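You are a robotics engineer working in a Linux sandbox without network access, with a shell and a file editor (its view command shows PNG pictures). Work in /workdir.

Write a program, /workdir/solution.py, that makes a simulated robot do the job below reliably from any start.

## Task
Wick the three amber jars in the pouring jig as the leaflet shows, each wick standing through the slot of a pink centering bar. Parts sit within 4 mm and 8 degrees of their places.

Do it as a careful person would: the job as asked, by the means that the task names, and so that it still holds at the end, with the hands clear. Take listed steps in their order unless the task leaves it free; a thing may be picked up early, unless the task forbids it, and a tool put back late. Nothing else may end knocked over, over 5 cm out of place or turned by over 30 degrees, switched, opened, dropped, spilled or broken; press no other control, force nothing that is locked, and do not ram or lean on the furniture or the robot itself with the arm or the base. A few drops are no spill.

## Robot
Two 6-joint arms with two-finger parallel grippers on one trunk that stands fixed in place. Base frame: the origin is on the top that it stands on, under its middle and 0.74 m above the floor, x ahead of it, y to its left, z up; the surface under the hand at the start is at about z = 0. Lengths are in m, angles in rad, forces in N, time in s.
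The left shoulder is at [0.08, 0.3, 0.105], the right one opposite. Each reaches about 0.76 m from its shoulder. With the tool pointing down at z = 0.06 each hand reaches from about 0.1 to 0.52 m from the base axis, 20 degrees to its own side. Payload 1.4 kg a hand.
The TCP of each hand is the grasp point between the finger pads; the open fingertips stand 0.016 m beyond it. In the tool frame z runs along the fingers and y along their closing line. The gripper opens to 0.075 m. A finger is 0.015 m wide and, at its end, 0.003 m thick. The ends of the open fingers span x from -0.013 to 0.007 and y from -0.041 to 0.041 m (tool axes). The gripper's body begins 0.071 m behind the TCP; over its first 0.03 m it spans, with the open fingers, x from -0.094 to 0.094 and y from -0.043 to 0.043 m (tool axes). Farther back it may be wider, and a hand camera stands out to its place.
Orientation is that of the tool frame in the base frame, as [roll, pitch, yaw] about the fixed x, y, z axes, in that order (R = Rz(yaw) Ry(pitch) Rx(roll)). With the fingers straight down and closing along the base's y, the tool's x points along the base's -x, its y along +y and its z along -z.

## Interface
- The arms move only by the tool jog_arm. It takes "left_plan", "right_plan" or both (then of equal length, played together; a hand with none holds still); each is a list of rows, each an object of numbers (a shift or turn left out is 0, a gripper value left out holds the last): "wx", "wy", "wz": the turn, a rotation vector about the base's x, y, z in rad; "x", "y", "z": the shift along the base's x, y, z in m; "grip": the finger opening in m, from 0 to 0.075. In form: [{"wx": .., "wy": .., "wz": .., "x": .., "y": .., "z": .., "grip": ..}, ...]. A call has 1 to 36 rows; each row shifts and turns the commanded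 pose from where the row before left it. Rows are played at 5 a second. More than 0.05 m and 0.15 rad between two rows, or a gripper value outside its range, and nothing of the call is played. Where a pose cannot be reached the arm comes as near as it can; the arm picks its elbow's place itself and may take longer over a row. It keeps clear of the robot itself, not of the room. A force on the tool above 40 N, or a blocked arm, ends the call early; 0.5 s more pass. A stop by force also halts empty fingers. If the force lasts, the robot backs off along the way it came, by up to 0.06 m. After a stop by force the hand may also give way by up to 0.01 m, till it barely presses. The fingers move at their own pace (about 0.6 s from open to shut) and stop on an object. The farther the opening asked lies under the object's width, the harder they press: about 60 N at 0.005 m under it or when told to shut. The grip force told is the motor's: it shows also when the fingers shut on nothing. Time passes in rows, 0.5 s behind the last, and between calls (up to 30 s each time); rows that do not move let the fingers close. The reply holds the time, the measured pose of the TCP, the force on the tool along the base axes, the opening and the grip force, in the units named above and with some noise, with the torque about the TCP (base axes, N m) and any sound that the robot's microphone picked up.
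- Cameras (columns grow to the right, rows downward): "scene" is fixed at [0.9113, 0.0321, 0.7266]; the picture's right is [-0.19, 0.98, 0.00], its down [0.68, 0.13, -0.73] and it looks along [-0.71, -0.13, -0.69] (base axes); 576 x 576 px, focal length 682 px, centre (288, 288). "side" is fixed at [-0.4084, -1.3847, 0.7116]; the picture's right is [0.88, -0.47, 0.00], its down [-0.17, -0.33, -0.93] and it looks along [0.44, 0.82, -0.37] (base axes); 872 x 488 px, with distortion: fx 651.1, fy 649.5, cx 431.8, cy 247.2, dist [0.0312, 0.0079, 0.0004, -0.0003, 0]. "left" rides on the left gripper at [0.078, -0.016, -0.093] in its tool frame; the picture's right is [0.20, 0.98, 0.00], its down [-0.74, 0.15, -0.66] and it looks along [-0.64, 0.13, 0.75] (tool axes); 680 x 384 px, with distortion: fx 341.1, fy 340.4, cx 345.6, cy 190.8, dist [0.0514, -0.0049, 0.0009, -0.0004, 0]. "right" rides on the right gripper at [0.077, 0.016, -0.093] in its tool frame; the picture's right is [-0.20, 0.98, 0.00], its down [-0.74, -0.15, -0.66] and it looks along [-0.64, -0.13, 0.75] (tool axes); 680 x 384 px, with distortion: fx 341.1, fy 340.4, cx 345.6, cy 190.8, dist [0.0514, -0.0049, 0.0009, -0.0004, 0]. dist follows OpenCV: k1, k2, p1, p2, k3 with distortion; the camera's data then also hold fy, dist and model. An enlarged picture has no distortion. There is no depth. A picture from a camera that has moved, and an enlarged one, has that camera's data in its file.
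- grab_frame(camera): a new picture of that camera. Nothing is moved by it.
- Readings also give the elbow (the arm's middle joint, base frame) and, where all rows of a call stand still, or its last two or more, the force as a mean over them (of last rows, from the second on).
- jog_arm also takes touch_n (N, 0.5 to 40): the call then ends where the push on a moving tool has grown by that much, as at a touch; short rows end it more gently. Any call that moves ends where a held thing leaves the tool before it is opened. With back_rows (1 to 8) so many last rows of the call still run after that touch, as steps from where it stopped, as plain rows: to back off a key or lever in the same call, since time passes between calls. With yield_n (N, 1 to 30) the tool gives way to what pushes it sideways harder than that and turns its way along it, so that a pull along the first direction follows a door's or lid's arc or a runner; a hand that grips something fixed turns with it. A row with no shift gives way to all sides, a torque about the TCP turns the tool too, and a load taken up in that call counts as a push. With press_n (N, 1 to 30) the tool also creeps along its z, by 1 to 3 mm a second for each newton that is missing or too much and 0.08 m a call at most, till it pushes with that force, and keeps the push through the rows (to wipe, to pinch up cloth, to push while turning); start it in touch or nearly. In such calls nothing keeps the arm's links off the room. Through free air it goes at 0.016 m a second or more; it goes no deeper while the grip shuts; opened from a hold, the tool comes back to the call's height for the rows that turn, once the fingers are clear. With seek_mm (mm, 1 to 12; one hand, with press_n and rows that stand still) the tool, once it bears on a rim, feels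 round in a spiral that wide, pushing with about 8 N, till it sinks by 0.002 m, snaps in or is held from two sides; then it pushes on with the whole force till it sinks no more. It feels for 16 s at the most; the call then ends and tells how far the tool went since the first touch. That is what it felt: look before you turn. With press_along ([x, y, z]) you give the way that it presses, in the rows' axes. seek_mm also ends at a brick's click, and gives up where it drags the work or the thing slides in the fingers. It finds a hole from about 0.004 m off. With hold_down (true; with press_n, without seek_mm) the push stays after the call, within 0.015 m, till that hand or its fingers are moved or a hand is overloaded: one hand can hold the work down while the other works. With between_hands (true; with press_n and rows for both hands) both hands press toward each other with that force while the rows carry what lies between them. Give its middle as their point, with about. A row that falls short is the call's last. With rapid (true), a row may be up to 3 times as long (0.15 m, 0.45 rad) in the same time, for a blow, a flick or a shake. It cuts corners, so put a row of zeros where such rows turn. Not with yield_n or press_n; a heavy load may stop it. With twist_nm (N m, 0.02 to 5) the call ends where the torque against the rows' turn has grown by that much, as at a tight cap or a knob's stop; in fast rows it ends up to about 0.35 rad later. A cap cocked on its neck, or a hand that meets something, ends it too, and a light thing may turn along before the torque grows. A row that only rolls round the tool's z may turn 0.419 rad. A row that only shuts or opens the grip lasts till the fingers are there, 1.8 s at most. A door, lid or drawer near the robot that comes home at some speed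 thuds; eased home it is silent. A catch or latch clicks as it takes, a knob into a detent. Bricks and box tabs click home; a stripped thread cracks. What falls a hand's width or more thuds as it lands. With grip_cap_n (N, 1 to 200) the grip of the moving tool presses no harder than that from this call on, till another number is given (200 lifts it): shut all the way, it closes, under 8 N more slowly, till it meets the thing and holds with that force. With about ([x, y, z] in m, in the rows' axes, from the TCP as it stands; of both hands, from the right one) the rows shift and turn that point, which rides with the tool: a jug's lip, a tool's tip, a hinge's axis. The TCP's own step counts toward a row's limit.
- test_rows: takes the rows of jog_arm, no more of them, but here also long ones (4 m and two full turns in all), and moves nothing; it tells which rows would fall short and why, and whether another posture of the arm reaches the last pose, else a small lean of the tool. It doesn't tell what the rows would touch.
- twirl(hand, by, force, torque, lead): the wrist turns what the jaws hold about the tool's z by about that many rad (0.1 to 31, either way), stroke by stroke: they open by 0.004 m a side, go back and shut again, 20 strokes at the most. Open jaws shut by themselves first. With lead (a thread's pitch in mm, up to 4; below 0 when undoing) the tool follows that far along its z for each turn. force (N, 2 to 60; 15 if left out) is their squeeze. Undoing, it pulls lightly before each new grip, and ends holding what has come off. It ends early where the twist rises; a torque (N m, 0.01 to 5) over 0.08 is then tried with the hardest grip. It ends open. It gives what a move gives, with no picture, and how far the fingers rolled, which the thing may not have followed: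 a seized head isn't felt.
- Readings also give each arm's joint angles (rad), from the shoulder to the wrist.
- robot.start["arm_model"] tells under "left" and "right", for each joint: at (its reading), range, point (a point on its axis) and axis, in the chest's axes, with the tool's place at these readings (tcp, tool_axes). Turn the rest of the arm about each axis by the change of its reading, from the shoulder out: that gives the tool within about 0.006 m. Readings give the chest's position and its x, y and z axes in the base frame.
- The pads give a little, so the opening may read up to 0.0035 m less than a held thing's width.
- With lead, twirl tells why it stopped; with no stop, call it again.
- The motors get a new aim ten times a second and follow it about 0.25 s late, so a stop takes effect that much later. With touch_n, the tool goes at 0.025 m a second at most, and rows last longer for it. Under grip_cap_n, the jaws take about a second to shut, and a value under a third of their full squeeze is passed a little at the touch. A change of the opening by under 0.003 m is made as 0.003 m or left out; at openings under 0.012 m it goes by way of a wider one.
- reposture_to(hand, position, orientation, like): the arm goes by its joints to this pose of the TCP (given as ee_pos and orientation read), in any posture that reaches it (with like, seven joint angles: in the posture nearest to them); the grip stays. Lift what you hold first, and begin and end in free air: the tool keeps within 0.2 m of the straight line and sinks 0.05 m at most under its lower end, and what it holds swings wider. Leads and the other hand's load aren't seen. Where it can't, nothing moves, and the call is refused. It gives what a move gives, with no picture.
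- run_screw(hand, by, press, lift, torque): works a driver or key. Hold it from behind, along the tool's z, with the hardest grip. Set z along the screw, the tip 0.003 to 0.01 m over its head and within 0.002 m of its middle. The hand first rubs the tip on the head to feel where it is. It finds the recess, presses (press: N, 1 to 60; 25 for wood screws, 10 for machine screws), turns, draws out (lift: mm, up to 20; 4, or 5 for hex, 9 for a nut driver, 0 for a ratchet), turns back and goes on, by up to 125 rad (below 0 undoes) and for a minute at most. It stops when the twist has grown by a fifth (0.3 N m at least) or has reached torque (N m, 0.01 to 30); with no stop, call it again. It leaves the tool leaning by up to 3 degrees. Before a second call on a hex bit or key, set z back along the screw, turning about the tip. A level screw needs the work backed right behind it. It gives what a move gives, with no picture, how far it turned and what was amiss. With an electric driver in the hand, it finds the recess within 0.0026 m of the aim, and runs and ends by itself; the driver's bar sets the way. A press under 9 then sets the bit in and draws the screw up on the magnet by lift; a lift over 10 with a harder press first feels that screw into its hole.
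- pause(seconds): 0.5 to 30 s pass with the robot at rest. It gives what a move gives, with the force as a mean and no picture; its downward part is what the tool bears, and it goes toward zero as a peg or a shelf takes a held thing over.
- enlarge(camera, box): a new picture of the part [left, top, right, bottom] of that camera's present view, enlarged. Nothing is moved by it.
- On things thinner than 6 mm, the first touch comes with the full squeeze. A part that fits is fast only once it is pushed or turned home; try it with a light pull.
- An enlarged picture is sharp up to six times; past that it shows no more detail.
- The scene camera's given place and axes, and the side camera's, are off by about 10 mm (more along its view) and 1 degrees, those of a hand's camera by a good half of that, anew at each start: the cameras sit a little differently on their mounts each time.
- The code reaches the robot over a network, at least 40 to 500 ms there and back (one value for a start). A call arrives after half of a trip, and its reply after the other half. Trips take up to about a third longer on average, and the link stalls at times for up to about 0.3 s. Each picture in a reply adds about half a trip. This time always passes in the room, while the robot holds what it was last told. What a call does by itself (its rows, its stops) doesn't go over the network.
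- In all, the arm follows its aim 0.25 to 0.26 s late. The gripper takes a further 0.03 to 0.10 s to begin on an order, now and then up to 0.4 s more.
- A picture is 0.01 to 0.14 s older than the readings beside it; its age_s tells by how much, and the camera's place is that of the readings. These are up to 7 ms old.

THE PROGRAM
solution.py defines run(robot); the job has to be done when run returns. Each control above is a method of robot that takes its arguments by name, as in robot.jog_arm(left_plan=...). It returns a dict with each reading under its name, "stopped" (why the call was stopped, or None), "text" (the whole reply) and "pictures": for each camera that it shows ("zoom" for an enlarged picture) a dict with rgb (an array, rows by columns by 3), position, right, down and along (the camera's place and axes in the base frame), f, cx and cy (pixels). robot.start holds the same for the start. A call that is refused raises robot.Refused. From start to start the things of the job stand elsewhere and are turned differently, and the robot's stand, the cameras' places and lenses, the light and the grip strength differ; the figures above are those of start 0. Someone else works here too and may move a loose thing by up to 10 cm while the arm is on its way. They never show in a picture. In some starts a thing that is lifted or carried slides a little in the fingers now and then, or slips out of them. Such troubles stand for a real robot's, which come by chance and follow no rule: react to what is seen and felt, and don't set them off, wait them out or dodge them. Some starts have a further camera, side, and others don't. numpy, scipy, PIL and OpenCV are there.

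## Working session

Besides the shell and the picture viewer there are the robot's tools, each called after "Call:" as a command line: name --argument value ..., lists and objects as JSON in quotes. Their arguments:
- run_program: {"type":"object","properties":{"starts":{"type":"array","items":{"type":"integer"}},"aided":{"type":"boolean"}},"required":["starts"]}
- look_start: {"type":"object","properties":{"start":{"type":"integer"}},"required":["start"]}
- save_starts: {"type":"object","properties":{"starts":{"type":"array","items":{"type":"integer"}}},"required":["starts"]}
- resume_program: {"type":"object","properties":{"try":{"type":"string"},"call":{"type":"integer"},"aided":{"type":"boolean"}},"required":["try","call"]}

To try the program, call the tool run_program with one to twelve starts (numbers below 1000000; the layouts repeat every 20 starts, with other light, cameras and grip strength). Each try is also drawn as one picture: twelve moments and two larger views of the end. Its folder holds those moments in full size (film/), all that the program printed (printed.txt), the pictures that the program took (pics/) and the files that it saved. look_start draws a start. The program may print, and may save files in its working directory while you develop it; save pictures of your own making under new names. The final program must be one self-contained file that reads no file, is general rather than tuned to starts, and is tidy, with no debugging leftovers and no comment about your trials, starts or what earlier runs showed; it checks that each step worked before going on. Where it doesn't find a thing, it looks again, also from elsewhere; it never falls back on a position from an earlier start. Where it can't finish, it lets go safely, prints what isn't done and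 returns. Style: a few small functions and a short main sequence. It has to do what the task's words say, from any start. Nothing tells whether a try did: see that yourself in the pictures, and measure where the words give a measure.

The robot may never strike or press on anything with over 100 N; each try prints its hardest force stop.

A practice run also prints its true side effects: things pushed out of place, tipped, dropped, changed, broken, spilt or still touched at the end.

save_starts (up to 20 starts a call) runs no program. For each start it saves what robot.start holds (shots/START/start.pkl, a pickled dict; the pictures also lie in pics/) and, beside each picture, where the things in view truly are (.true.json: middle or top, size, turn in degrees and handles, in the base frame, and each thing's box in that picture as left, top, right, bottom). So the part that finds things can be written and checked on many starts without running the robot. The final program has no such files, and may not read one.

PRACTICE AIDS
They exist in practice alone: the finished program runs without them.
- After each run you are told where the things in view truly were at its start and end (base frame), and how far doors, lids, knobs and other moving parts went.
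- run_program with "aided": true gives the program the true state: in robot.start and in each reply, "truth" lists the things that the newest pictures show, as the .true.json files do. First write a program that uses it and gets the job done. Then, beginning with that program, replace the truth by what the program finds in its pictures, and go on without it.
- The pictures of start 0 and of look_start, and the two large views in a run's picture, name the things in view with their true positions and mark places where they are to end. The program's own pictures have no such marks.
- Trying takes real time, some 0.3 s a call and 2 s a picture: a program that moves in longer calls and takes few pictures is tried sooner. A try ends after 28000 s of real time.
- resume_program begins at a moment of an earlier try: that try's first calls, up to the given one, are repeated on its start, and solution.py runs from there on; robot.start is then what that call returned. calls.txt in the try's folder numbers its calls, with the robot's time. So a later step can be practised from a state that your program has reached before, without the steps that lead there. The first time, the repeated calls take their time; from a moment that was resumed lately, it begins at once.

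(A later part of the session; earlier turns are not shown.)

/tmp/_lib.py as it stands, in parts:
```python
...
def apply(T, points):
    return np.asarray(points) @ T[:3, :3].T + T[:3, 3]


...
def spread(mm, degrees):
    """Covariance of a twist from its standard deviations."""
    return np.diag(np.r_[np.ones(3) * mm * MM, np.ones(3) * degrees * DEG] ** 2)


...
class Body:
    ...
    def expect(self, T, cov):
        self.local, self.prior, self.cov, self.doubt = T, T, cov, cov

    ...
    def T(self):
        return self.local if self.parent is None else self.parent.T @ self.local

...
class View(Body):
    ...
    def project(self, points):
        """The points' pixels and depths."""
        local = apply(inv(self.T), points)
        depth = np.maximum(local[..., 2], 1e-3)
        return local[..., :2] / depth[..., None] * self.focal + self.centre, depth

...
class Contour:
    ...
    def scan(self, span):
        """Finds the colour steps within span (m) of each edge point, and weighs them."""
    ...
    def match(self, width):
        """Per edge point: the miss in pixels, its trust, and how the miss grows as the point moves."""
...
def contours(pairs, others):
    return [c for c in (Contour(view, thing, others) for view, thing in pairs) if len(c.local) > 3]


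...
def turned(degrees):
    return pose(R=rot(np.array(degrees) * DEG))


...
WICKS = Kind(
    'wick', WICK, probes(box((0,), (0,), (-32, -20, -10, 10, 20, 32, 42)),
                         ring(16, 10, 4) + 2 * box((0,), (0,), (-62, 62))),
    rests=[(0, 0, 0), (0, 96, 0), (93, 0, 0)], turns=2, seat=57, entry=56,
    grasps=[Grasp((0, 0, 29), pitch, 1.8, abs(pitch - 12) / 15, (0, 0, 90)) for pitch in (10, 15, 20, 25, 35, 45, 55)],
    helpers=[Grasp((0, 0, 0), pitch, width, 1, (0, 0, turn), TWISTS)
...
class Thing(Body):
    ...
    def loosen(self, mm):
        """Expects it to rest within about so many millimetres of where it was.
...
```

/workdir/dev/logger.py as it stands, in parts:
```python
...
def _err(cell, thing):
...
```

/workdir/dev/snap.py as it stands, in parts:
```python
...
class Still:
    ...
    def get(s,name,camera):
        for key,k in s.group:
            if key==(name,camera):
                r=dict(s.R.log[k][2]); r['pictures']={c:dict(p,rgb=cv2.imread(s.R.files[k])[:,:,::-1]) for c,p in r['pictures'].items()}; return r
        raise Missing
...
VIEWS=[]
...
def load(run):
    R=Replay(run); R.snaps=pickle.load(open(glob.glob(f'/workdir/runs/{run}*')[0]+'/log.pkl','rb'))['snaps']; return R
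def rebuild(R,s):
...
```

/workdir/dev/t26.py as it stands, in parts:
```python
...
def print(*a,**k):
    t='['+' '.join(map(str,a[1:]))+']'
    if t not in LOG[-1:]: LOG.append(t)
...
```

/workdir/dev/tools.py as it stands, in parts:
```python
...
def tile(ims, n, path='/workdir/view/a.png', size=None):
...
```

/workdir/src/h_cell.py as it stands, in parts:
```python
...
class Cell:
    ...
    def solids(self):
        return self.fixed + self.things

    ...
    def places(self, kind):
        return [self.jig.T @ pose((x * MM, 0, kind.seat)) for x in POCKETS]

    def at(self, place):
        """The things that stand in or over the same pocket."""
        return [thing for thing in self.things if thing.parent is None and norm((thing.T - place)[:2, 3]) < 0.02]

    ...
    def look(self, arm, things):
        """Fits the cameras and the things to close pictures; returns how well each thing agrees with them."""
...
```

```bash
cd /workdir; sed -n 160,236p runs/033_start225/dbg.txt | cut -c1-330
```

```text
#491   look hand [0.0 -0.1 0.0|0.0 -0.0 0.0] | bar 0.66 err(-0.8 -0.9 -0.2 y0 t0/1 z133) held[-0.3 0.4 -0.0|0.1 0.4 0.1] | jar 0.78 err(-0.3 -0.6 0.0 t0/0 z48) d[0.1 -0.1 -0.0|0.3 0.2 -0.0] | wick 0.60 err(0.1 -1.0 -0.8 y1 t0/0 z69) d[-0.2 -0.1 0.1|0.4 -0.1 0.0]
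#494 #501   advance short -1.1 [0.5 0.2 1.0|-0.0 0.0 -0.0]
#501 #506   advance short -0.3 [0.6 0.7 0.2|-0.1 0.1 0.1]
#506 #508   advance short -0.1 [0.3 0.2 0.1|0.0 -0.1 0.1]
#508 #511   advance short -0.4 [0.3 0.1 -0.4|0.0 -0.1 0.0]
#511 #514   advance short 1.4 [-4.3 -2.5 -1.4|0.3 -0.9 -0.3]
#514 #515   advance short 2.8 [-1.9 -1.6 -1.6|0.5 -0.6 -0.4]
#518   fix True [-0.0 0.1 0.0|0.0 0.0 -0.0]
#518   look hand [0.2 0.1 0.1|0.0 -0.1 -0.0] | bar 0.66 err(-0.6 -1.1 -0.1 y0 t0/0 z135) held[-0.3 0.4 0.0|-0.0 0.4 0.0] | jar 0.78 err(0.3 0.1 -0.1 t0/0 z48) d[0.6 0.2 -0.1|0.2 0.2 -0.0] | wick 0.57 err(-1.1 -2.4 -0.9 y0 t1/0 z69) d[-2.6 1.9 -0.1|0.1 -0.5 0.0]
#521 #526   settle [1.5 -0.2 0.3|0.1 0.0 -0.1]
#526   look hand [0.1 0.1 0.3|0.0 0.0 0.0] | bar 0.67 err(-0.2 -1.2 -0.2 y0 t0/0 z131) held[-0.4 0.4 0.1|-0.0 0.4 0.0] | jar 0.77 err(0.3 0.2 0.0 t0/0 z48) d[-0.0 0.1 0.1|0.2 0.3 0.0] | wick 0.60 err(-0.8 -1.7 -0.8 y0 t0/0 z69) d[-0.6 0.3 0.2|0.2 -0.2 0.0]
#529 #531   settle [0.4 -0.3 -0.3|-0.1 -0.1 0.2]
#531   look hand [-0.2 0.4 -0.2|0.0 -0.0 -0.0] | bar 0.65 err(-0.1 -1.9 -0.5 y-0 t0/1 z133) held[-0.3 0.5 0.1|0.0 0.3 -0.0] | jar 0.77 err(0.3 0.1 -0.1 t0/0 z48) d[0.1 -0.0 -0.2|0.3 0.3 0.0] | wick 0.59 err(-0.7 -1.6 -0.8 y0 t0/0 z69) d[-0.1 0.1 -0.0|0.3 -0.1 0.0]
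#534 #540   advance short 0.3 [0.3 -0.9 -0.4|0.0 -0.1 0.2]
#540 #546   advance short -0.6 [0.4 0.1 0.5|0.1 0.2 -0.1]
#546 #548   advance short 0.2 [0.3 0.1 -0.4|-0.1 -0.1 0.1]
#548 #552   advance short 0.3 [-0.6 -0.8 -0.5|0.1 -0.1 -0.1]
#552 #555   advance short -0.4 [-0.6 -0.3 0.6|0.0 0.3 -0.0]
#555 #559   advance short 1.3 [1.4 0.5 -0.3|0.2 -0.1 -0.0]
#560   grip 35.0 -> 35.5 [-0.3 -0.2 -0.5|0.1 -0.1 -0.0]
#562   look hand [-0.1 0.4 0.2|-0.1 -0.0 -0.0] | bar 0.75 err(-0.3 -0.3 0.1 y-0 t0/0 z81) d[0.1 -1.2 0.4|0.3 -0.0 -0.1]
#567   grip 75.0 -> 74.9 [0.0 -0.4 0.1|-0.0 -0.2 -0.3]
#568   fix True [-0.2 -0.2 -0.0|0.1 -0.0 0.0]
#668 PLAN right bar [ 138. -200.    9.] -> [ 333. -160.   20.] relay g0 cost 6.0
#669   grip 33.0 -> 32.8 [-0.5 0.7 -0.0|-0.1 0.1 0.0]
#671   fix True [-0.6 -0.0 -0.7|0.1 -0.1 -0.1]
#672   look hand [0.3 0.3 -0.0|-0.1 0.0 0.0] | bar 0.81 err(-0.6 -0.5 0.8 y-0 t5/8 z11) d[0.7 0.3 2.7|-2.1 -5.0 -0.8]
#675 #676   settle [-0.1 0.2 0.3|-0.1 0.2 -0.3]
#676   look hand [0.4 -0.1 -0.3|-0.1 0.1 0.0] | bar 0.82 err(-0.7 -0.7 1.1 y-0 t5/8 z11) d[-0.2 -0.0 0.2|-2.7 -4.6 0.1]
#679 #684   advance short -0.3 [-1.2 0.4 0.3|0.1 0.3 -0.2]
#685   grip 0.0 -> 23.4 [0.1 -0.3 0.0|0.2 0.0 -0.0]
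#688   fix False [-0.0 0.0 0.0|0.0 0.0 0.0]
#688   look hand [0.3 0.5 -0.2|-0.0 0.0 0.1] | bar 0.85 err(-0.4 -0.8 0.1 y-0 t3/3 z34) held[0.2 0.2 0.9|0.9 -2.3 0.3]
#691 #696   settle [-0.0 -0.5 -0.1|0.0 0.1 -0.1]
#696   look hand [-0.2 0.4 0.3|0.0 0.0 0.1] | bar 0.85 err(-0.1 -0.3 0.8 y-0 t0/0 z28) held[0.1 0.2 0.8|1.1 -2.3 0.5]
#699 #702   advance short -0.2 [1.2 0.6 0.4|-0.2 0.2 -0.2]
#703   grip 35.0 -> 35.5 [-0.2 -0.3 0.7|0.0 -0.1 -0.0]
#705   look hand [-0.5 0.6 0.1|-0.0 -0.0 -0.0] | bar 0.81 err(0.4 -0.6 0.3 y-1 t1/0 z20) d[0.6 -0.8 0.3|-0.4 0.3 -0.1]
#711   grip 75.0 -> 74.9 [-0.5 -0.0 0.2|-0.0 0.1 -0.0]
#712   fix True [-0.1 -0.2 -0.1|0.1 -0.1 -0.0]
#712 PLAN right bar [ 332. -160.   20.] -> [228. 128.  81.]  g7 cost 7.9
#713   grip 44.1 -> 44.1 [0.8 0.4 0.5|0.0 -0.2 0.1]
#716   fix False [-0.0 0.0 -0.0|-0.0 -0.0 0.0]
#717   look hand [-0.6 -0.4 0.0|0.1 0.1 0.0] | bar 0.72 err(0.4 -0.6 0.1 y-1 t0/0 z20) d[0.0 0.0 -0.1|0.1 0.2 0.1]
#720 #721   settle [-0.0 1.0 -0.2|0.2 0.2 0.1]
#721   look hand [0.7 0.4 -0.0|0.0 0.1 0.0] | bar 0.72 err(0.5 -0.9 0.1 y-1 t0/0 z20) d[0.3 -0.2 -0.0|-0.1 0.3 -0.2]
#724 #729   advance short 0.5 [-0.8 1.0 -0.5|0.3 -0.2 0.1]
#730   grip 0.0 -> 23.8 [-0.7 -0.6 1.0|0.1 0.1 -0.1]
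#733   fix True [0.2 -0.6 0.3|0.1 0.1 0.1]
#733   look hand [-0.1 0.1 0.1|0.0 0.0 0.0] | bar 0.60 err(-0.2 0.1 0.4 y-0 t2/4 z137) held[1.0 -0.0 0.5|-2.2 0.5 0.6] | jar 0.81 err(0.3 -0.1 -0.2 t0/0 z48) d[-0.1 0.4 0.1|-0.2 -0.1 0.0] | wick 0.58 err(-0.4 -0.5 -0.8 y2 t0/0 z69) d[1.5 -0.4 -1.0|0.2 0.2 0.0]
#735 #740   settle [2.6 0.6 2.9|-0.3 0.5 0.2]
#740   look hand [0.1 0.4 0.3|0.0 0.0 -0.0] | bar 0.62 err(-0.4 -0.1 -0.1 y-0 t2/2 z128) held[0.9 -0.4 0.6|-3.3 0.7 0.8] | jar 0.76 err(0.5 0.3 0.5 t1/0 z48) d[-0.1 0.4 0.7|0.9 0.4 0.0] | wick 0.59 err(-0.6 -1.2 -0.8 y2 t0/0 z69) d[0.7 -0.2 -0.0|0.2 0.1 0.0]
#742 #748   advance short -1.9 [1.7 0.2 1.4|-0.1 0.3 -0.0]
#748 #753   advance short -0.5 [0.1 -0.1 0.5|0.1 -0.1 0.0]
#753 #755   advance short 0.3 [0.3 -0.3 -0.5|-0.3 -0.2 0.0]
#755 #757   advance short 0.4 [-0.4 -0.7 -0.1|-0.2 -0.2 0.2]
#757 #760   advance short 2.2 [-2.5 -0.9 -1.9|0.4 -0.7 -0.3]
#760 #761   advance short 2.1 [-0.8 -0.3 -2.2|0.0 -0.1 -0.3]
#764   fix True [-0.0 -0.7 0.0|0.1 0.0 0.0]
#764   look hand [0.1 0.1 -0.3|0.0 -0.0 0.0] | bar 0.61 err(-0.9 -0.6 -0.1 y-0 t1/1 z136) held[0.8 -0.4 0.4|-3.0 1.8 1.0] | jar 0.73 err(-0.1 -0.1 0.5 t1/0 z48) d[0.6 0.0 0.0|1.0 0.3 -0.0] | wick 0.58 err(-1.2 -3.8 -1.6 y-0 t0/0 z69) d[-0.4 0.4 -0.7|0.3 -0.2 -0.0]
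#766 #768   settle [-0.3 -0.4 -0.3|-0.2 0.0 0.0]
#768   look hand [-0.1 1.2 0.5|-0.0 0.1 -0.0] | bar 0.61 err(-0.3 0.2 -0.3 y0 t0/0 z132) held[0.6 -0.3 0.7|-3.0 1.8 1.0] | jar 0.76 err(-0.0 -0.2 0.6 t1/0 z48) d[0.1 -0.0 0.1|0.8 0.5 -0.0] | wick 0.60 err(-1.0 -3.7 -1.5 y-0 t0/0 z69) d[-0.1 0.2 0.0|0.4 -0.1 0.0]
#770 #772   settle [-0.1 0.2 0.3|-0.0 -0.0 0.0]
#772   look hand [-0.2 0.4 0.1|0.0 0.0 -0.0] | bar 0.61 err(0.1 -0.1 -0.3 y0 t0/0 z132) held[0.5 -0.3 0.7|-3.0 1.8 0.9] | jar 0.73 err(-0.1 -0.4 0.5 t1/0 z48) d[0.1 -0.2 -0.1|0.9 0.5 -0.0] | wick 0.61 err(-1.1 -3.7 -1.6 y-0 t0/0 z69) d[0.0 -0.1 -0.0|0.4 -0.0 0.0]
#774 #779   advance short -0.5 [0.3 0.2 0.4|0.0 -0.0 -0.0]
#779 #785   advance short 0.3 [-0.5 -0.5 -0.2|-0.2 -0.0 0.2]
#785 #789   advance short -0.9 [1.0 0.9 0.4|-0.0 0.1 -0.0]
#789 #791   advance short 0.2 [-0.5 -0.2 -0.2|0.1 0.1 0.2]
#791 #795   advance short 1.9 [-1.7 -1.5 -1.6|0.4 -0.6 -0.2]
#795 #796   advance short 1.7 [-0.0 -0.4 -1.8|0.0 -0.1 -0.1]
#797   grip 35.0 -> 35.1 [5.8 2.1 6.5|-0.7 1.5 0.3]
#799   look hand [-0.6 0.7 0.2|-0.0 -0.1 -0.1] | bar 0.73 err(0.1 -0.0 0.2 y0 t1/0 z81) d[-0.4 1.2 -1.5|0.7 -0.0 -1.0]
#804   grip 75.0 -> 74.9 [0.3 -0.6 -0.8|0.0 0.0 0.0]
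#805   fix True [-0.1 -0.3 -0.2|0.1 -0.0 -0.0]
#805   look hand [0.0 0.1 -0.2|-0.1 -0.1 0.0] | jar 0.81 err(0.4 0.2 -0.1 t0/0 z48) d[-0.1 -0.7 -0.6|0.1 -0.1 0.0] | wick 0.74 err(0.3 -0.2 -0.3 y7 t0/0 z69) d[-0.2 -0.3 -0.3|-0.3 0.0 -1.0] | bar 0.60 err(0.1 -0.1 -0.2 y0 t0/0 z81) d[-0.1 0.0 -0.3|-0.2 0.0 0.2]
#807   look hand [0.0 0.2 -0.0|0.0 -0.0 -0.0] | jar 0.71 err(-0.4 0.3 0.1 t0/0 z48) d[-0.0 0.3 0.2|0.2 0.2 -0.0] | wick 0.81 err(-0.4 -1.8 -0.1 y4 t1/2 z69) d[-0.8 -1.6 -0.1|-0.2 -0.9 3.5] | bar 0.68 err(-0.3 -0.3 -0.3 y-0 t0/0 z81) d[0.0 0.0 -0.4|-0.2 0.0 0.0]
#810   look hand [0.1 0.1 -0.0|0.0 -0.0 -0.0] | jar 0.85 err(-0.0 0.0 -0.1 t0/0 z48) d[0.9 -0.4 -0.2|0.3 0.1 -0.0] | wick 0.86 err(0.0 -0.1 -0.2 y2 t0/0 z69) d[-0.1 -1.0 -0.2|-0.1 -0.1 1.7] | bar 0.71 err(-0.1 -0.1 -0.1 y-0 t0/0 z81) d[0.0 -0.1 -0.4|0.2 -0.1 -0.1]
```

View /workdir/runs/033_start225/film.png

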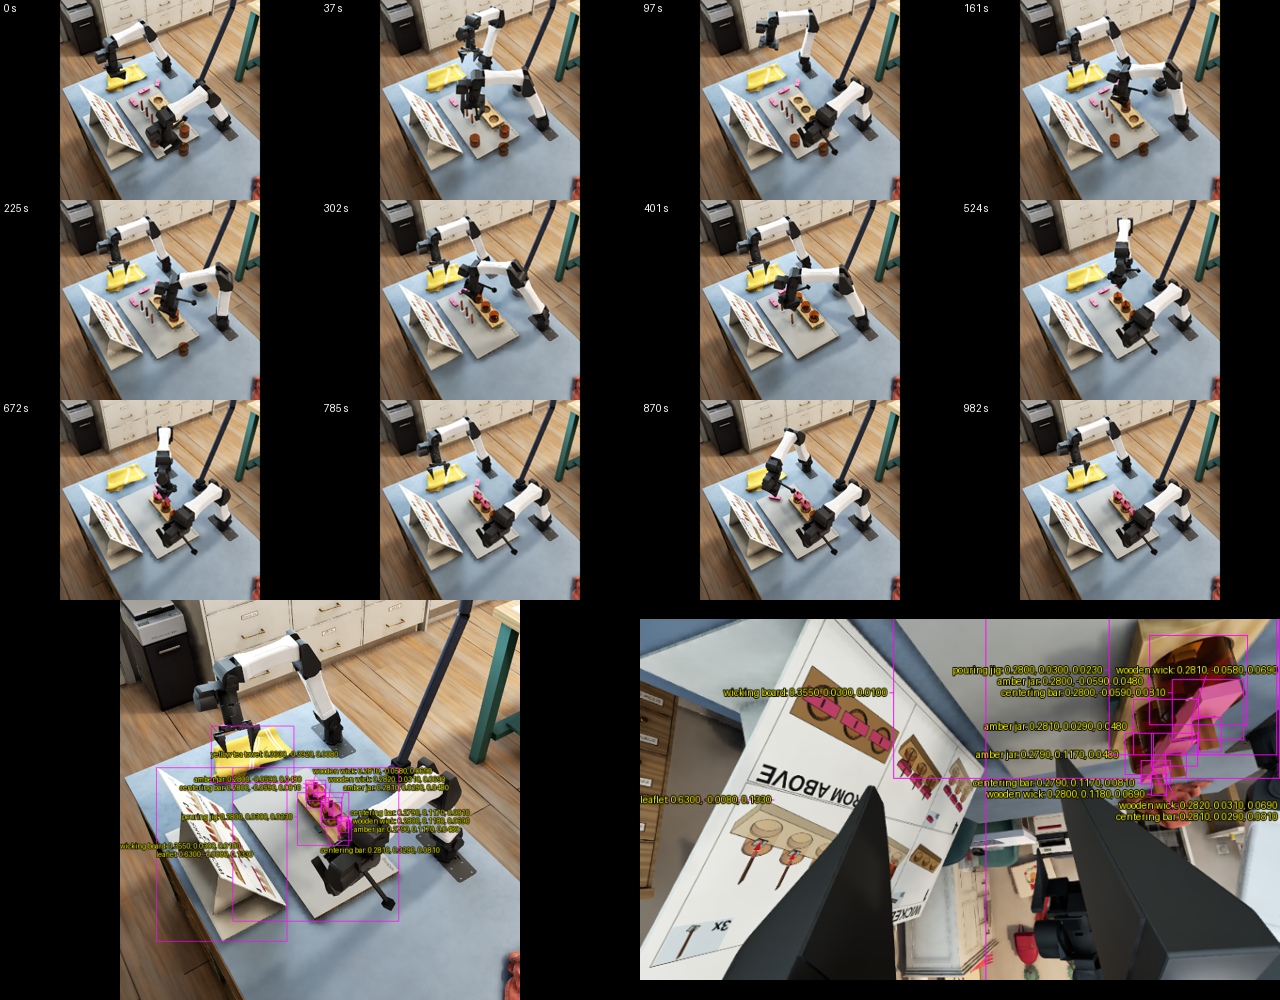

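```bash
cd /workdir; cat dev/snap.py; cat dev/looks.py; cat dev/finals.py; ls dev
```

```text
"""Rebuilds the program's state at a look of an earlier run, with today's code."""
from tools import *
exec(load_src('k')); ECHO=True
exec(open('/workdir/dev/logger.py').read().split('_SNAPS = []')[0])
class Missing(Exception): pass
class Still:
    replay=True
    def __init__(s,R,n):
        s.start,s.R,s.i,s.truth=R.start,R,n,None; s.group=[]
        while n<len(R.log) and R.log[n][0] in('grab_frame','enlarge'):
            key=(R.log[n][0],R.log[n][1]['camera'])
            if key in [g[0] for g in s.group]: break
            s.group.append((key,n)); n+=1
        seen={}
        for _,k in s.group:
            for t in R.log[k][2].get('truth') or []: seen[t['name'],tuple(t['centre'])]=t
        s.truth=list(seen.values())
    def get(s,name,camera):
        for key,k in s.group:
            if key==(name,camera):
                r=dict(s.R.log[k][2]); r['pictures']={c:dict(p,rgb=cv2.imread(s.R.files[k])[:,:,::-1]) for c,p in r['pictures'].items()}; return r
        raise Missing
    def grab_frame(s,camera): return s.get('grab_frame',camera)
    def enlarge(s,camera,box): return s.get('enlarge',camera)
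VIEWS=[]
@_wrap(Cell,'view')
def _(old,cell,*a,**k):
    try: v=old(cell,*a,**k)
    except Missing: return None
    if v: VIEWS.append(v)
    return v
def load(run):
    R=Replay(run); R.snaps=pickle.load(open(glob.glob(f'/workdir/runs/{run}*')[0]+'/log.pkl','rb'))['snaps']; return R
def rebuild(R,s):
    c=Cell(Still(R,s['n'])); VIEWS.clear()
    c.jig=Body(s['jig'],JIG); c.board,c.leaflet=Body(c.jig.T,BOARD),[Body(c.jig.T,LEAFLET)]; c.fixed+=[c.jig,c.board]; c.scene.expect(*s['scene'])
    c.cameras+=[None]*s.get('scene_ok',True)
    c.greys=R.__dict__.setdefault('greys',c.greys); c.greys.update(s.get('greys',{}))
    if s['truejig'] is not None: c._jig=s['truejig']
    for a,d in zip(c.arms,s['arms']):
        a.q,a.gap,a.mount,a.reading=d['q'],d['gap'],d['mount'],d['reading']; a.chain.errors,a.chain.cov=d['errors'],d['cov']; a.fixes=9; a.renew()
    for d in s['things']:
        k=KINDS[d['kind']]; t=Thing(k,d['local'],d['level']); t.expect(d['prior'],d['cov']); t.local=d['local']
        t.grasp=None if d['grasp'] is None else (k.grasps+k.helpers)[d['grasp']]
        for i in d['held']: c.arms[i].load=t; t.parent=c.arms[i].hand
        c.things.append(t)
    return c,c.arms[s['arm']],[c.things[i] for i in s['focus']]
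def show(c,things,k=1):
    out=[]
    for v in VIEWS:
        im=np.ascontiguousarray(((v.image/255)**0.8*255).astype(np.uint8)[:,:,::-1])
        for ct in contours([(v,t) for t in things+[c.jig,c.board]],c.solids()):
            ct.scan(0.002); tr=ct.match(0.3)[1]
            for p,o,w in zip(ct.pixels,ct.outline,tr):
                q=np.round(p*16).astype(int); cv2.circle(im,(int(q[0]),int(q[1])),20,((0,255,0) if o else (255,255,0)) if w>0.2 else (255,0,0),-1,cv2.LINE_AA,4)
        out.append(im)
    return out
if __name__=='__main__':
    R=load(sys.argv[1]); ims=[]
    for n in map(int,sys.argv[2:]):
        s=[s for s in R.snaps if s['n']==n][0]; c,arm,things=rebuild(R,s)
        if s['what']=='look': c.look(arm,things)
        else: c.refresh(arm)
        ims+=show(c,things)
    tile(ims,min(3,len(ims)),size=(600,400))
"""looks.py RUN..: re-runs every look and fix of runs with today's code; error statistics against the truth."""
from snap import *
import snap, time, re, collections
snap.ECHO=False; os.chdir('/tmp')
if os.environ.get('NOWB'): snap.Cell.balanced=lambda s,v,g:v
st=collections.defaultdict(list); t0=time.time(); fails=[]
for run in sys.argv[1:]:
    R=load(run)
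    for s in R.snaps:
        if s['what']=='find': continue
        c,arm,things=rebuild(R,s)
        if s['what']=='refresh':
            v=c.view(arm); ok=c.fix(arm,v,arm.q); st['fix'].append([ok]*4); fails+=[] if ok else ['%s:%d'%(run[-2:],s['n'])]; continue
        sc=c.look(arm,things)
        for t,q in zip(things,sc):
            e=snap._err(c,t); m=re.match(r'err\((\S+) (\S+) (\S+)',e)
            if m:
                d=np.array([float(x) for x in m.groups()]); st[t.kind.name+('-held' if t.parent else '')].append([norm(d[:2]),abs(d[2]),q,norm(d)>2.5])
for k,v in sorted(st.items()):
    v=np.array(v,float); print('%-10s n%d'%(k,len(v)),'ok %d'%v[:,0].sum() if k=='fix' else 'xy mean %.2f p95 %.2f  z mean %.2f p95 %.2f  score mean %.2f p5 %.2f  bad %d'%(v[:,0].mean(),np.percentile(v[:,0],95),v[:,1].mean(),np.percentile(v[:,1],95),v[:,2].mean(),np.percentile(v[:,2],5),v[:,3].sum()))
print('%.0f s'%(time.time()-t0),'unfixed',*fails)
"""finals.py RUN..: the last true pose of each part, against its place."""
from tools import *
for d in sorted(sum([glob.glob('/workdir/runs/%s*'%a) for a in sys.argv[1:]],[])):
    if not os.path.exists(d+'/log.pkl'): continue
    log=pickle.load(open(d+'/log.pkl','rb'))['log']; last={}; jig=None
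    for e in log:
        if not isinstance(e[2],dict): continue
        for t in e[2].get('truth') or []:
            if t['name']=='pouring jig': jig=np.array(t['centre'])
        if jig is None or not e[2].get('pictures'): continue
        for t in e[2].get('truth') or []:
            if t['name'] in NAMES:
                off=(np.array(t['centre'])-jig)[:2]*1000; k=round(off[1]/88)
                if abs(k)<2 and abs(off[0])<15 and abs(off[1]-88*k)<15: last[NAMES[t['name']],k]=(off[0],off[1]-88*k,t['centre'][2]*1000,(t['yaw']%180)-90,t['tilt'])
    print(os.path.basename(d),' | '.join(' '.join('%.1f/y%d/t%d'%(np.hypot(*last[n,k][:2]),last[n,k][3],last[n,k][4]) if (n,k) in last else '-' for k in (-1,0,1)) for n in ('wick','bar')))
anchors.py
base_a.txt
base_b.txt
cal.pkl
calset.py
chaos.py
cover.py
dbg.txt
exp1.py
exp2.py
exp3.py
exp4.py
exp5.py
exp6.py
exp7.py
fake.py
finals.py
kin.py
logger.py
looks.py
mc.sh
moved.py
pics.py
recorder.py
refind.py
resume.py
s68.pkl
slips.py
snap.py
sub.py
sum.py
t1.py
t10.py
t11.py
t12.py
t13.py
t14.py
t15.py
t16.py
t17.py
t18.py
t19.py
t2.py
t20.py
t21.py
t22.py
t23.py
t24.py
t25.py
t26.py
t27.py
t28.py
t29.py
t3.py
t30.py
t31.py
t32.py
t33.py
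t34.py
t35.py
t4.py
t40.py
t41.py
t42.py
t43.py
t44.py
t45.py
t46.py
t47.py
t48.py
t5.py
t6.py
t7.py
t8.py
t9.py
tools.py
trace.py
why.py
```

```bash
cd /workdir; for r in 023 024 025 028 030 031 032 033; do python3 dev/finals.py $r; done | awk '{for(i=2;i<=4;i++){split($i,a,"/"); print a[2]}}' | sort | uniq -c | sort -k1 -n -r; cat dev/tools.py | head -60
```

```text
    112 y0
     35 y1
     34 y-1
      3 
      2 y3
      2 y2
      2 y-2
      1 y4
      1 y-8
import glob, pickle, json, sys, os
def load_src(upto='z'):
    code = ''.join(open(f).read() for f in sorted(glob.glob(os.environ.get('SRC', '/workdir/src') + '/*.py')) if os.path.basename(f)[0] <= upto)
    open('/tmp/_lib.py', 'w').write(code)
    return compile(code, '/tmp/_lib.py', 'exec')
import numpy as np, cv2
np.set_printoptions(precision=2, suppress=True, linewidth=200)
def unpack(p):
    p = dict(p)
    if 'png' in p: p['rgb'] = cv2.imdecode(p['png'], 1)[:, :, ::-1]
    return p
def cam_pose(p):
    from scipy.spatial.transform import Rotation
    T = np.eye(4); T[:3, :3] = Rotation.from_matrix(np.column_stack([p['right'], p['down'], p['along']])).as_matrix(); T[:3, 3] = p['position']
    return T
def truth(i):
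    T = {}
    for f in glob.glob(f'/workdir/shots/{i}/pics/*.true.json'):
        for t in json.load(open(f))['things']: T[(t['name'], tuple(t['centre']))] = t
    return list(T.values())
def draw(view, conts, k=1, crop=None):
    im = np.ascontiguousarray(((view.image/255) ** 0.8 * 255).astype(np.uint8)[:, :, ::-1])
    im = cv2.resize(im, None, fx=k, fy=k, interpolation=cv2.INTER_CUBIC)
    for c in conts:
        for p, o in zip(c.pixels, c.outline):
            q = np.round(((p + 0.5) * k - 0.5) * 16).astype(int)
            cv2.circle(im, (int(q[0]), int(q[1])), 10, (0, 255, 0) if o else (255, 255, 0), -1, cv2.LINE_AA, 4)
    return im
def tile(ims, n, path='/workdir/view/a.png', size=None):
    if size: 
        out = []
        for i in ims:
            s = min(size[0] / i.shape[1], size[1] / i.shape[0]); j = cv2.resize(i, None, fx=s, fy=s, interpolation=cv2.INTER_AREA)
            o = np.zeros((size[1], size[0], 3), np.uint8); o[:j.shape[0], :j.shape[1]] = j[:size[1], :size[0]]; out.append(o)
        ims = out
    ims = list(ims)
    while len(ims) % n: ims.append(np.zeros_like(ims[0]))
    cv2.imwrite(path, np.vstack([np.hstack(ims[i:i + n]) for i in range(0, len(ims), n)]))
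class Replay:
    replay = True
    class Refused(Exception): pass
    class End(BaseException): pass
    def __init__(s, folder, strict=False):
        folder = glob.glob(f'/workdir/runs/{folder}*')[0] if not folder.startswith('/') else folder
        L = pickle.load(open(folder + '/log.pkl', 'rb')); s.start, s.log, s.i, s.truth = L['start'], L['log'], 0, L['start'].get('truth')
        fs = [f for f in sorted(glob.glob(folder + '/pics/*.png'), key=lambda f: int(os.path.basename(f).split('_')[0])) if not os.path.basename(f).startswith('000_')]
        s.files, k = {}, 0
        for i, e in enumerate(s.log):
            if isinstance(e[2], dict) and e[2]['pictures']: s.files[i] = fs[k]; k += 1
    def __getattr__(s, name):
        def call(**kw):
            while s.i < len(s.log) and s.log[s.i][0] != name and 'jog_arm' in (name, s.log[s.i][0]):
                if name == 'jog_arm': return s.last
                s.last = s.log[s.i][2]; s.i += 1
            if s.i >= len(s.log): raise Replay.End()
            n, k, r = s.log[s.i]
            assert n == name, (s.i, n, name)
            if isinstance(r, str): s.i += 1; raise Replay.Refused(r)
            r = dict(r)
            if r['pictures']: r['pictures'] = {c: dict(p, rgb=cv2.imread(s.files[s.i])[:, :, ::-1]) for c, p in r['pictures'].items()}
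```

```bash
cd /workdir/dev; export OMP_NUM_THREADS=1; python3 snap.py 033_start225 799 805
```

```text
#799   look hand [-0.6 0.7 0.2|-0.0 -0.1 -0.1] | bar 0.73 err(0.1 -0.0 0.2 y0 t1/0 z81) d[-0.4 1.2 -1.5|0.7 -0.0 -1.0]
#805   look hand [0.0 0.1 -0.2|-0.1 -0.1 0.0] | jar 0.81 err(0.4 0.2 -0.1 t0/0 z48) d[-0.1 -0.7 -0.6|0.1 -0.1 0.0] | wick 0.74 err(0.3 -0.2 -0.3 y7 t0/0 z69) d[-0.2 -0.3 -0.3|-0.3 0.0 -1.0] | bar 0.60 err(0.1 -0.1 -0.2 y0 t0/0 z81) d[-0.1 0.0 -0.3|-0.2 0.0 0.2]
```

View /workdir/view/a.png

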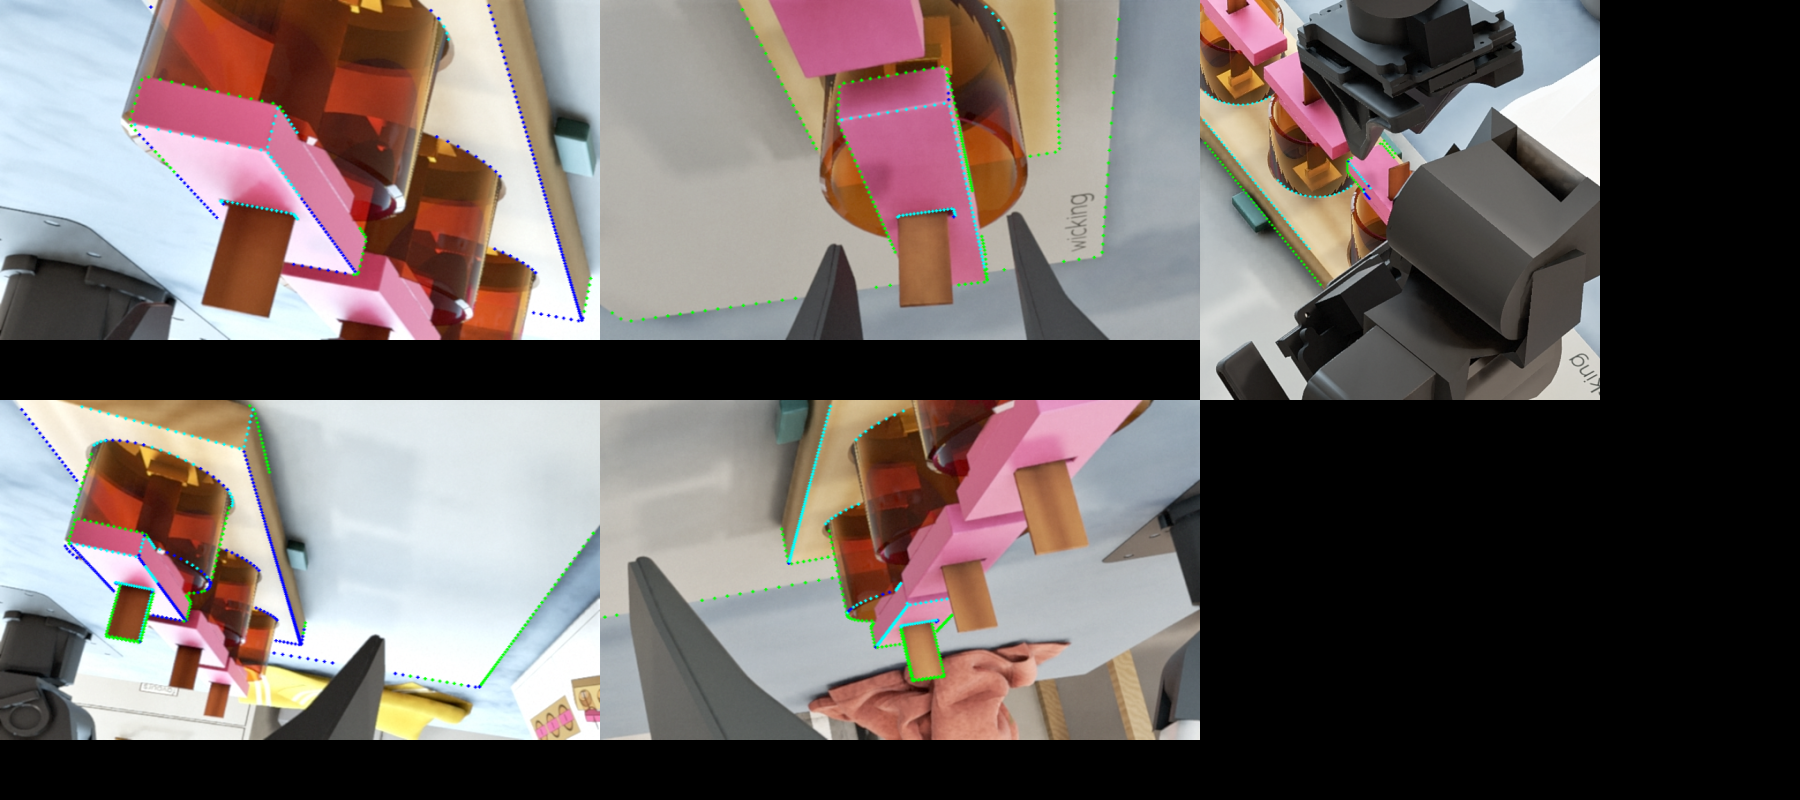

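```bash
cd /workdir/dev; cat > t49.py <<'EOF'
"""t49.py RUN..: the wick measured in the look after a bar is let go; started off by +-8 deg."""
from snap import *
import snap, re
snap.ECHO=False; os.chdir('/tmp')
rows=[]
MODE=os.environ.get('MODE','a')
for run in sum([sorted(os.path.basename(d) for d in glob.glob('/workdir/runs/%s*'%a)) for a in sys.argv[1:]],[]):
    R=load(run); prev=None
    for s in R.snaps:
        if s['what']!='look': continue
        f=[s['things'][i] for i in s['focus']]
        if len(f)==1 and f[0]['kind']==2 and not f[0]['held'] and abs(f[0]['local'][2,3]-0.081)<0.004 and prev:
            out=[]
            for start in (0,7,-7):
                c,arm,things=rebuild(R,s); bar=things[0]
                place=min(c.places(WICKS),key=lambda p:norm((p-bar.T)[:2,3])); ws=[t for t in c.at(place) if t.kind is WICKS]
                if not ws: break
                w=ws[0]; w.local=place@turned((0,0,start)); w.parent=None; w.level=True
                w.loosen(2)
                if MODE=='b': w.expect(w.T,spread((1.5,1.5,0.5),(1.5,1.5,12)))
                sc=c.look(arm,[bar,w])
                e=snap._err(c,w); m=re.match(r'err\((\S+) (\S+) (\S+) y(\S+) t(\d+)/(\d+)',e)
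                off=inv(place)@w.T
                out.append('%s yaw %5.1f sc %.2f/%.2f'%(e.ljust(34),np.degrees(np.arctan2(off[1,0],off[0,0])),*sc))
                if m: rows.append([start]+[float(x) for x in m.groups()]+sc)
            if os.environ.get('V'): print(run,s['n'],' | '.join(out),flush=True)
        prev=any(t['held'] for t in f)
r=np.array(rows)
for st in (0,7,-7):
    a=r[r[:,0]==st]; print(st,len(a),'yaw err mean %.1f sd %.1f max %.0f'%(a[:,4].mean(),a[:,4].std(),abs(a[:,4]).max()),'xy p95 %.1f max %.1f'%(np.percentile(np.hypot(a[:,1],a[:,2]),95),np.hypot(a[:,1],a[:,2]).max()),'tilt err max %.0f'%abs(a[:,5]-a[:,6]).max(),'score min %.2f %.2f'%(a[:,7].min(),a[:,8].min()))
EOF
export OMP_NUM_THREADS=1; (V=1 python3 t49.py 033 > /tmp/o1.txt &) ; MODE=b python3 t49.py 033 > /tmp/o2.txt; sleep 5; cut -c1-200 /tmp/o1.txt; cat /tmp/o2.txt
```

```text
033_start183 492 err(0.4 -0.4 0.1 y-2 t0/0 z69)     yaw  -2.5 sc 0.86/0.89 | err(0.4 -0.4 0.1 y-2 t0/0 z69)     yaw  -2.0 sc 0.85/0.89 | err(0.4 -0.4 0.1 y-3 t0/0 z69)     yaw  -2.8 sc 0.86/0.89
033_start183 612 err(0.2 0.1 -0.1 y3 t0/0 z69)      yaw   1.5 sc 0.78/0.89 | err(0.2 0.1 -0.1 y3 t0/0 z69)      yaw   2.0 sc 0.78/0.89 | err(0.2 0.1 -0.1 y2 t0/0 z69)      yaw   1.0 sc 0.78/0.89
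033_start183 689 err(-0.5 2.5 0.3 y4 t0/2 z69)      yaw   2.6 sc 0.65/0.81 | err(-0.5 2.5 0.3 y5 t0/2 z69)      yaw   3.8 sc 0.65/0.81 | err(-0.5 2.6 0.3 y3 t0/2 z69)      yaw   1.7 sc 0.65/0.81
033_start221 389 err(-0.4 -0.1 0.1 y0 t0/0 z69)     yaw   1.1 sc 0.81/0.91 | err(-0.4 -0.1 0.1 y0 t0/0 z69)     yaw   1.4 sc 0.81/0.91 | err(-0.4 -0.1 0.1 y0 t0/0 z69)     yaw   1.1 sc 0.81/0.91
033_start221 450 err(-0.6 0.0 0.1 y-0 t0/0 z69)     yaw  -0.3 sc 0.83/0.90 | err(-0.6 0.0 0.2 y-0 t0/0 z69)     yaw  -0.2 sc 0.83/0.91 | err(-0.6 -0.0 0.2 y-1 t0/0 z69)    yaw  -0.5 sc 0.83/0.90
033_start221 680 err(0.1 -0.4 0.1 y-0 t0/0 z69)     yaw   0.8 sc 0.82/0.91 | err(0.1 -0.5 0.1 y-0 t0/0 z69)     yaw   0.9 sc 0.82/0.91 | err(0.1 -0.5 0.1 y-0 t0/0 z69)     yaw   0.7 sc 0.82/0.91
033_start223 517 err(-0.1 -0.1 0.1 y-2 t0/0 z69)    yaw  -2.5 sc 0.81/0.81 | err(-0.1 -0.0 0.1 y-2 t0/0 z69)    yaw  -2.1 sc 0.81/0.81 | err(-0.1 -0.1 0.1 y-3 t0/0 z69)    yaw  -2.8 sc 0.81/0.81
033_start223 587 err(0.1 0.3 0.3 y-3 t0/0 z69)      yaw  -3.0 sc 0.80/0.92 | err(0.1 0.3 0.3 y-3 t0/0 z69)      yaw  -2.7 sc 0.80/0.92 | err(0.1 0.3 0.3 y-3 t0/0 z69)      yaw  -3.4 sc 0.80/0.92
033_start223 659 err(-0.2 0.1 0.3 y5 t0/0 z69)      yaw   4.9 sc 0.87/0.86 | err(-0.1 0.2 0.3 y6 t0/0 z69)      yaw   5.8 sc 0.87/0.86 | err(-0.1 0.1 0.3 y4 t0/0 z69)      yaw   4.2 sc 0.87/0.86
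033_start225 426 err(-0.1 -0.3 0.1 y-2 t0/0 z69)    yaw  -2.1 sc 0.80/0.86 | err(-0.1 -0.3 0.1 y-1 t0/0 z69)    yaw  -1.3 sc 0.80/0.86 | err(-0.1 -0.3 0.1 y-3 t0/0 z69)    yaw  -2.6 sc 0.79/0.86
033_start225 562 err(-0.9 -2.7 -0.5 y-1 t1/3 z70)   yaw  -2.4 sc 0.79/0.83 | err(-0.9 -2.8 -0.5 y-1 t1/3 z70)   yaw  -1.9 sc 0.79/0.83 | err(-0.9 -2.8 -0.5 y-2 t1/3 z70)   yaw  -2.8 sc 0.79/0.83
033_start225 799 err(0.3 -0.4 0.0 y-1 t0/0 z69)     yaw  -8.6 sc 0.71/0.91 | err(0.3 -0.5 0.0 y1 t0/0 z69)      yaw  -7.5 sc 0.71/0.92 | err(0.3 -0.4 0.0 y-2 t0/0 z69)     yaw  -9.5 sc 0.71/0.91
033_start228 545 err(-0.2 -1.6 0.1 y-4 t0/1 z69)    yaw  -5.1 sc 0.82/0.79 | err(-0.2 -1.6 0.1 y-4 t0/1 z69)    yaw  -4.7 sc 0.82/0.78 | err(-0.2 -1.6 0.1 y-5 t0/1 z69)    yaw  -5.8 sc 0.82/0.79
033_start228 623 err(0.5 -0.4 -0.1 y-2 t0/0 z69)    yaw  -3.5 sc 0.79/0.80 | err(0.4 -0.4 -0.1 y-2 t0/0 z69)    yaw  -3.1 sc 0.79/0.80 | err(0.4 -0.4 -0.1 y-3 t0/0 z69)    yaw  -4.0 sc 0.79/0.79
033_start228 899 err(0.3 -0.4 -0.1 y-2 t0/0 z69)    yaw  -0.7 sc 0.76/0.92 | err(0.3 -0.4 -0.1 y-1 t0/0 z69)    yaw  -0.3 sc 0.76/0.92 | err(0.3 -0.4 -0.1 y-2 t0/0 z69)    yaw  -1.0 sc 0.76/0.92
033_start230 511 err(0.0 -0.5 -0.7 y0 t1/2 z70)     yaw   0.3 sc 0.82/0.90 | err(0.0 -0.5 -0.7 y0 t1/2 z70)     yaw   0.4 sc 0.82/0.91 | err(0.0 -0.5 -0.7 y0 t1/2 z70)     yaw   0.2 sc 0.82/0.90
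033_start230 575 err(0.1 0.1 0.0 y-0 t1/1 z69)      yaw   0.7 sc 0.82/0.88 | err(0.1 0.1 0.0 y-0 t1/1 z69)      yaw   0.8 sc 0.82/0.88 | err(0.1 0.1 0.0 y-0 t1/1 z69)      yaw   0.6 sc 0.82/0.88
033_start230 671 err(-0.1 -1.5 -0.6 y-0 t2/3 z70)   yaw  -0.1 sc 0.80/0.88 | err(-0.1 -1.5 -0.6 y0 t2/3 z70)    yaw   0.1 sc 0.80/0.88 | err(-0.1 -1.5 -0.6 y-0 t2/3 z70)   yaw  -0.1 sc 0.80/0.88
033_start231 462 err(-0.0 -0.1 -0.1 y-1 t1/1 z69)   yaw  -1.0 sc 0.81/0.89 | err(-0.0 -0.1 -0.1 y-1 t1/1 z69)   yaw  -0.8 sc 0.81/0.89 | err(-0.0 -0.1 -0.1 y-1 t1/1 z69)   yaw  -1.2 sc 0.81/0.89
033_start231 579 err(-0.4 -0.3 -0.2 y-1 t0/0 z69)   yaw  -2.1 sc 0.78/0.89 | err(-0.4 -0.3 -0.2 y-1 t0/0 z69)   yaw  -1.9 sc 0.78/0.89 | err(-0.4 -0.4 -0.2 y-1 t0/0 z69)   yaw  -2.3 sc 0.78/0.90
033_start231 693 err(0.1 0.1 0.1 y1 t0/1 z69)       yaw  -0.1 sc 0.86/0.87 | err(0.1 0.1 0.1 y1 t0/1 z69)       yaw   0.1 sc 0.86/0.87 | err(0.1 0.1 0.1 y1 t0/1 z69)       yaw  -0.3 sc 0.86/0.87
033_start239 485 err(0.0 0.5 0.1 y-0 t0/0 z69)      yaw  -0.1 sc 0.86/0.84 | err(0.0 0.4 0.1 y-0 t0/0 z69)      yaw  -0.0 sc 0.86/0.84 | err(0.0 0.5 0.1 y-0 t0/0 z69)      yaw  -0.3 sc 0.86/0.84
033_start239 601 err(-0.0 0.2 -0.1 y-3 t0/0 z69)    yaw  -4.0 sc 0.79/0.87 | err(-0.0 0.1 -0.1 y-3 t0/0 z69)    yaw  -3.5 sc 0.79/0.88 | err(-0.0 0.2 -0.1 y-4 t0/0 z69)    yaw  -4.5 sc 0.79/0.88
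033_start239 757 err(0.4 0.2 0.1 y-1 t0/1 z69)      yaw  -1.2 sc 0.83/0.90 | err(0.4 0.1 0.1 y-0 t0/1 z69)      yaw  -0.2 sc 0.83/0.90 | err(0.4 0.4 0.0 y-2 t0/1 z69)      yaw  -2.3 sc 0.83/0.90
0 24 yaw err mean -0.5 sd 2.1 max 5 xy p95 2.4 max 2.8 tilt err max 2 score min 0.65 0.79
7 24 yaw err mean -0.2 sd 2.3 max 6 xy p95 2.4 max 2.9 tilt err max 2 score min 0.65 0.78
-7 24 yaw err mean -1.0 sd 2.1 max 5 xy p95 2.5 max 2.9 tilt err max 2 score min 0.65 0.79
0 24 yaw err mean -0.6 sd 2.3 max 6 xy p95 2.1 max 2.2 tilt err max 1 score min 0.65 0.79
7 24 yaw err mean -0.5 sd 2.2 max 6 xy p95 2.0 max 2.2 tilt err max 1 score min 0.65 0.79
-7 24 yaw err mean -0.8 sd 2.3 max 5 xy p95 2.1 max 2.2 tilt err max 1 score min 0.65 0.79
```

```bash
cd /workdir/dev; cat > t50.py <<'EOF'
from snap import *
import snap
ims=[]
for a in sys.argv[1:]:
    run,n=a.split(':'); R=load(run); s=[s for s in R.snaps if s['n']==int(n)][0]
    c,arm,things=rebuild(R,s); bar=things[0]
    place=min(c.places(WICKS),key=lambda p:norm((p-bar.T)[:2,3])); w=[t for t in c.at(place) if t.kind is WICKS][0]
    w.local=place; w.loosen(2); c.look(arm,[bar,w])
    for v in (VIEWS+VIEWS[-1:]*2)[:3]:
        p=v.project(apply(w.T,0.036*Z))[0]; sc=v.focal[0]/v.project(w.T[:3,3])[1]; h=int(0.018*sc); k=200/h
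        M=np.array([[k,0,200-k*p[0]],[0,k,200-k*p[1]]]); im=cv2.warpAffine(np.ascontiguousarray(v.image[:,:,::-1]),M,(400,400),flags=cv2.INTER_CUBIC)
        for ct in contours([(v,w)],c.solids()):
            ct.scan(0.001); miss,tr=ct.match(0.3)[:2]
            for q,t,m,nn in zip(ct.pixels,tr,miss,ct.normal):
                cv2.circle(im,tuple((M@np.r_[q,1]).round().astype(int).tolist()),2,(0,255,0) if t>0.2 else (255,0,0),-1)
        ims.append(im)
tile(ims,3)
EOF
export OMP_NUM_THREADS=1; python3 t50.py 033_start223:659 033_start228:545 033_start239:601
```

```text
#659   look hand [-0.2 -0.4 -0.1|0.0 -0.1 0.1] | bar 0.87 err(-0.1 -0.1 0.2 y-0 t0/0 z81) d[0.0 0.0 0.3|-0.1 0.3 -0.4] | wick 0.86 err(-0.2 0.1 0.3 y5 t0/0 z69) d[-1.1 0.8 0.3|0.3 -0.2 4.9]
#545   look hand [-0.4 0.3 0.2|-0.0 -0.2 -0.2] | bar 0.82 err(-0.0 0.2 -0.1 y-0 t0/0 z81) d[0.5 0.3 -0.1|0.2 -0.1 -0.0] | wick 0.79 err(-0.2 -1.6 0.1 y-4 t0/1 z69) d[0.6 0.8 0.1|-0.3 0.0 -5.1]
#601   look hand [-0.4 1.1 0.1|-0.0 -0.1 -0.1] | bar 0.79 err(-0.6 0.1 0.0 y-0 t0/0 z81) d[1.1 0.3 1.2|0.5 0.2 0.8] | wick 0.87 err(-0.0 0.2 -0.1 y-3 t0/0 z69) d[-1.2 -0.0 -0.1|0.1 0.1 -4.0]
```

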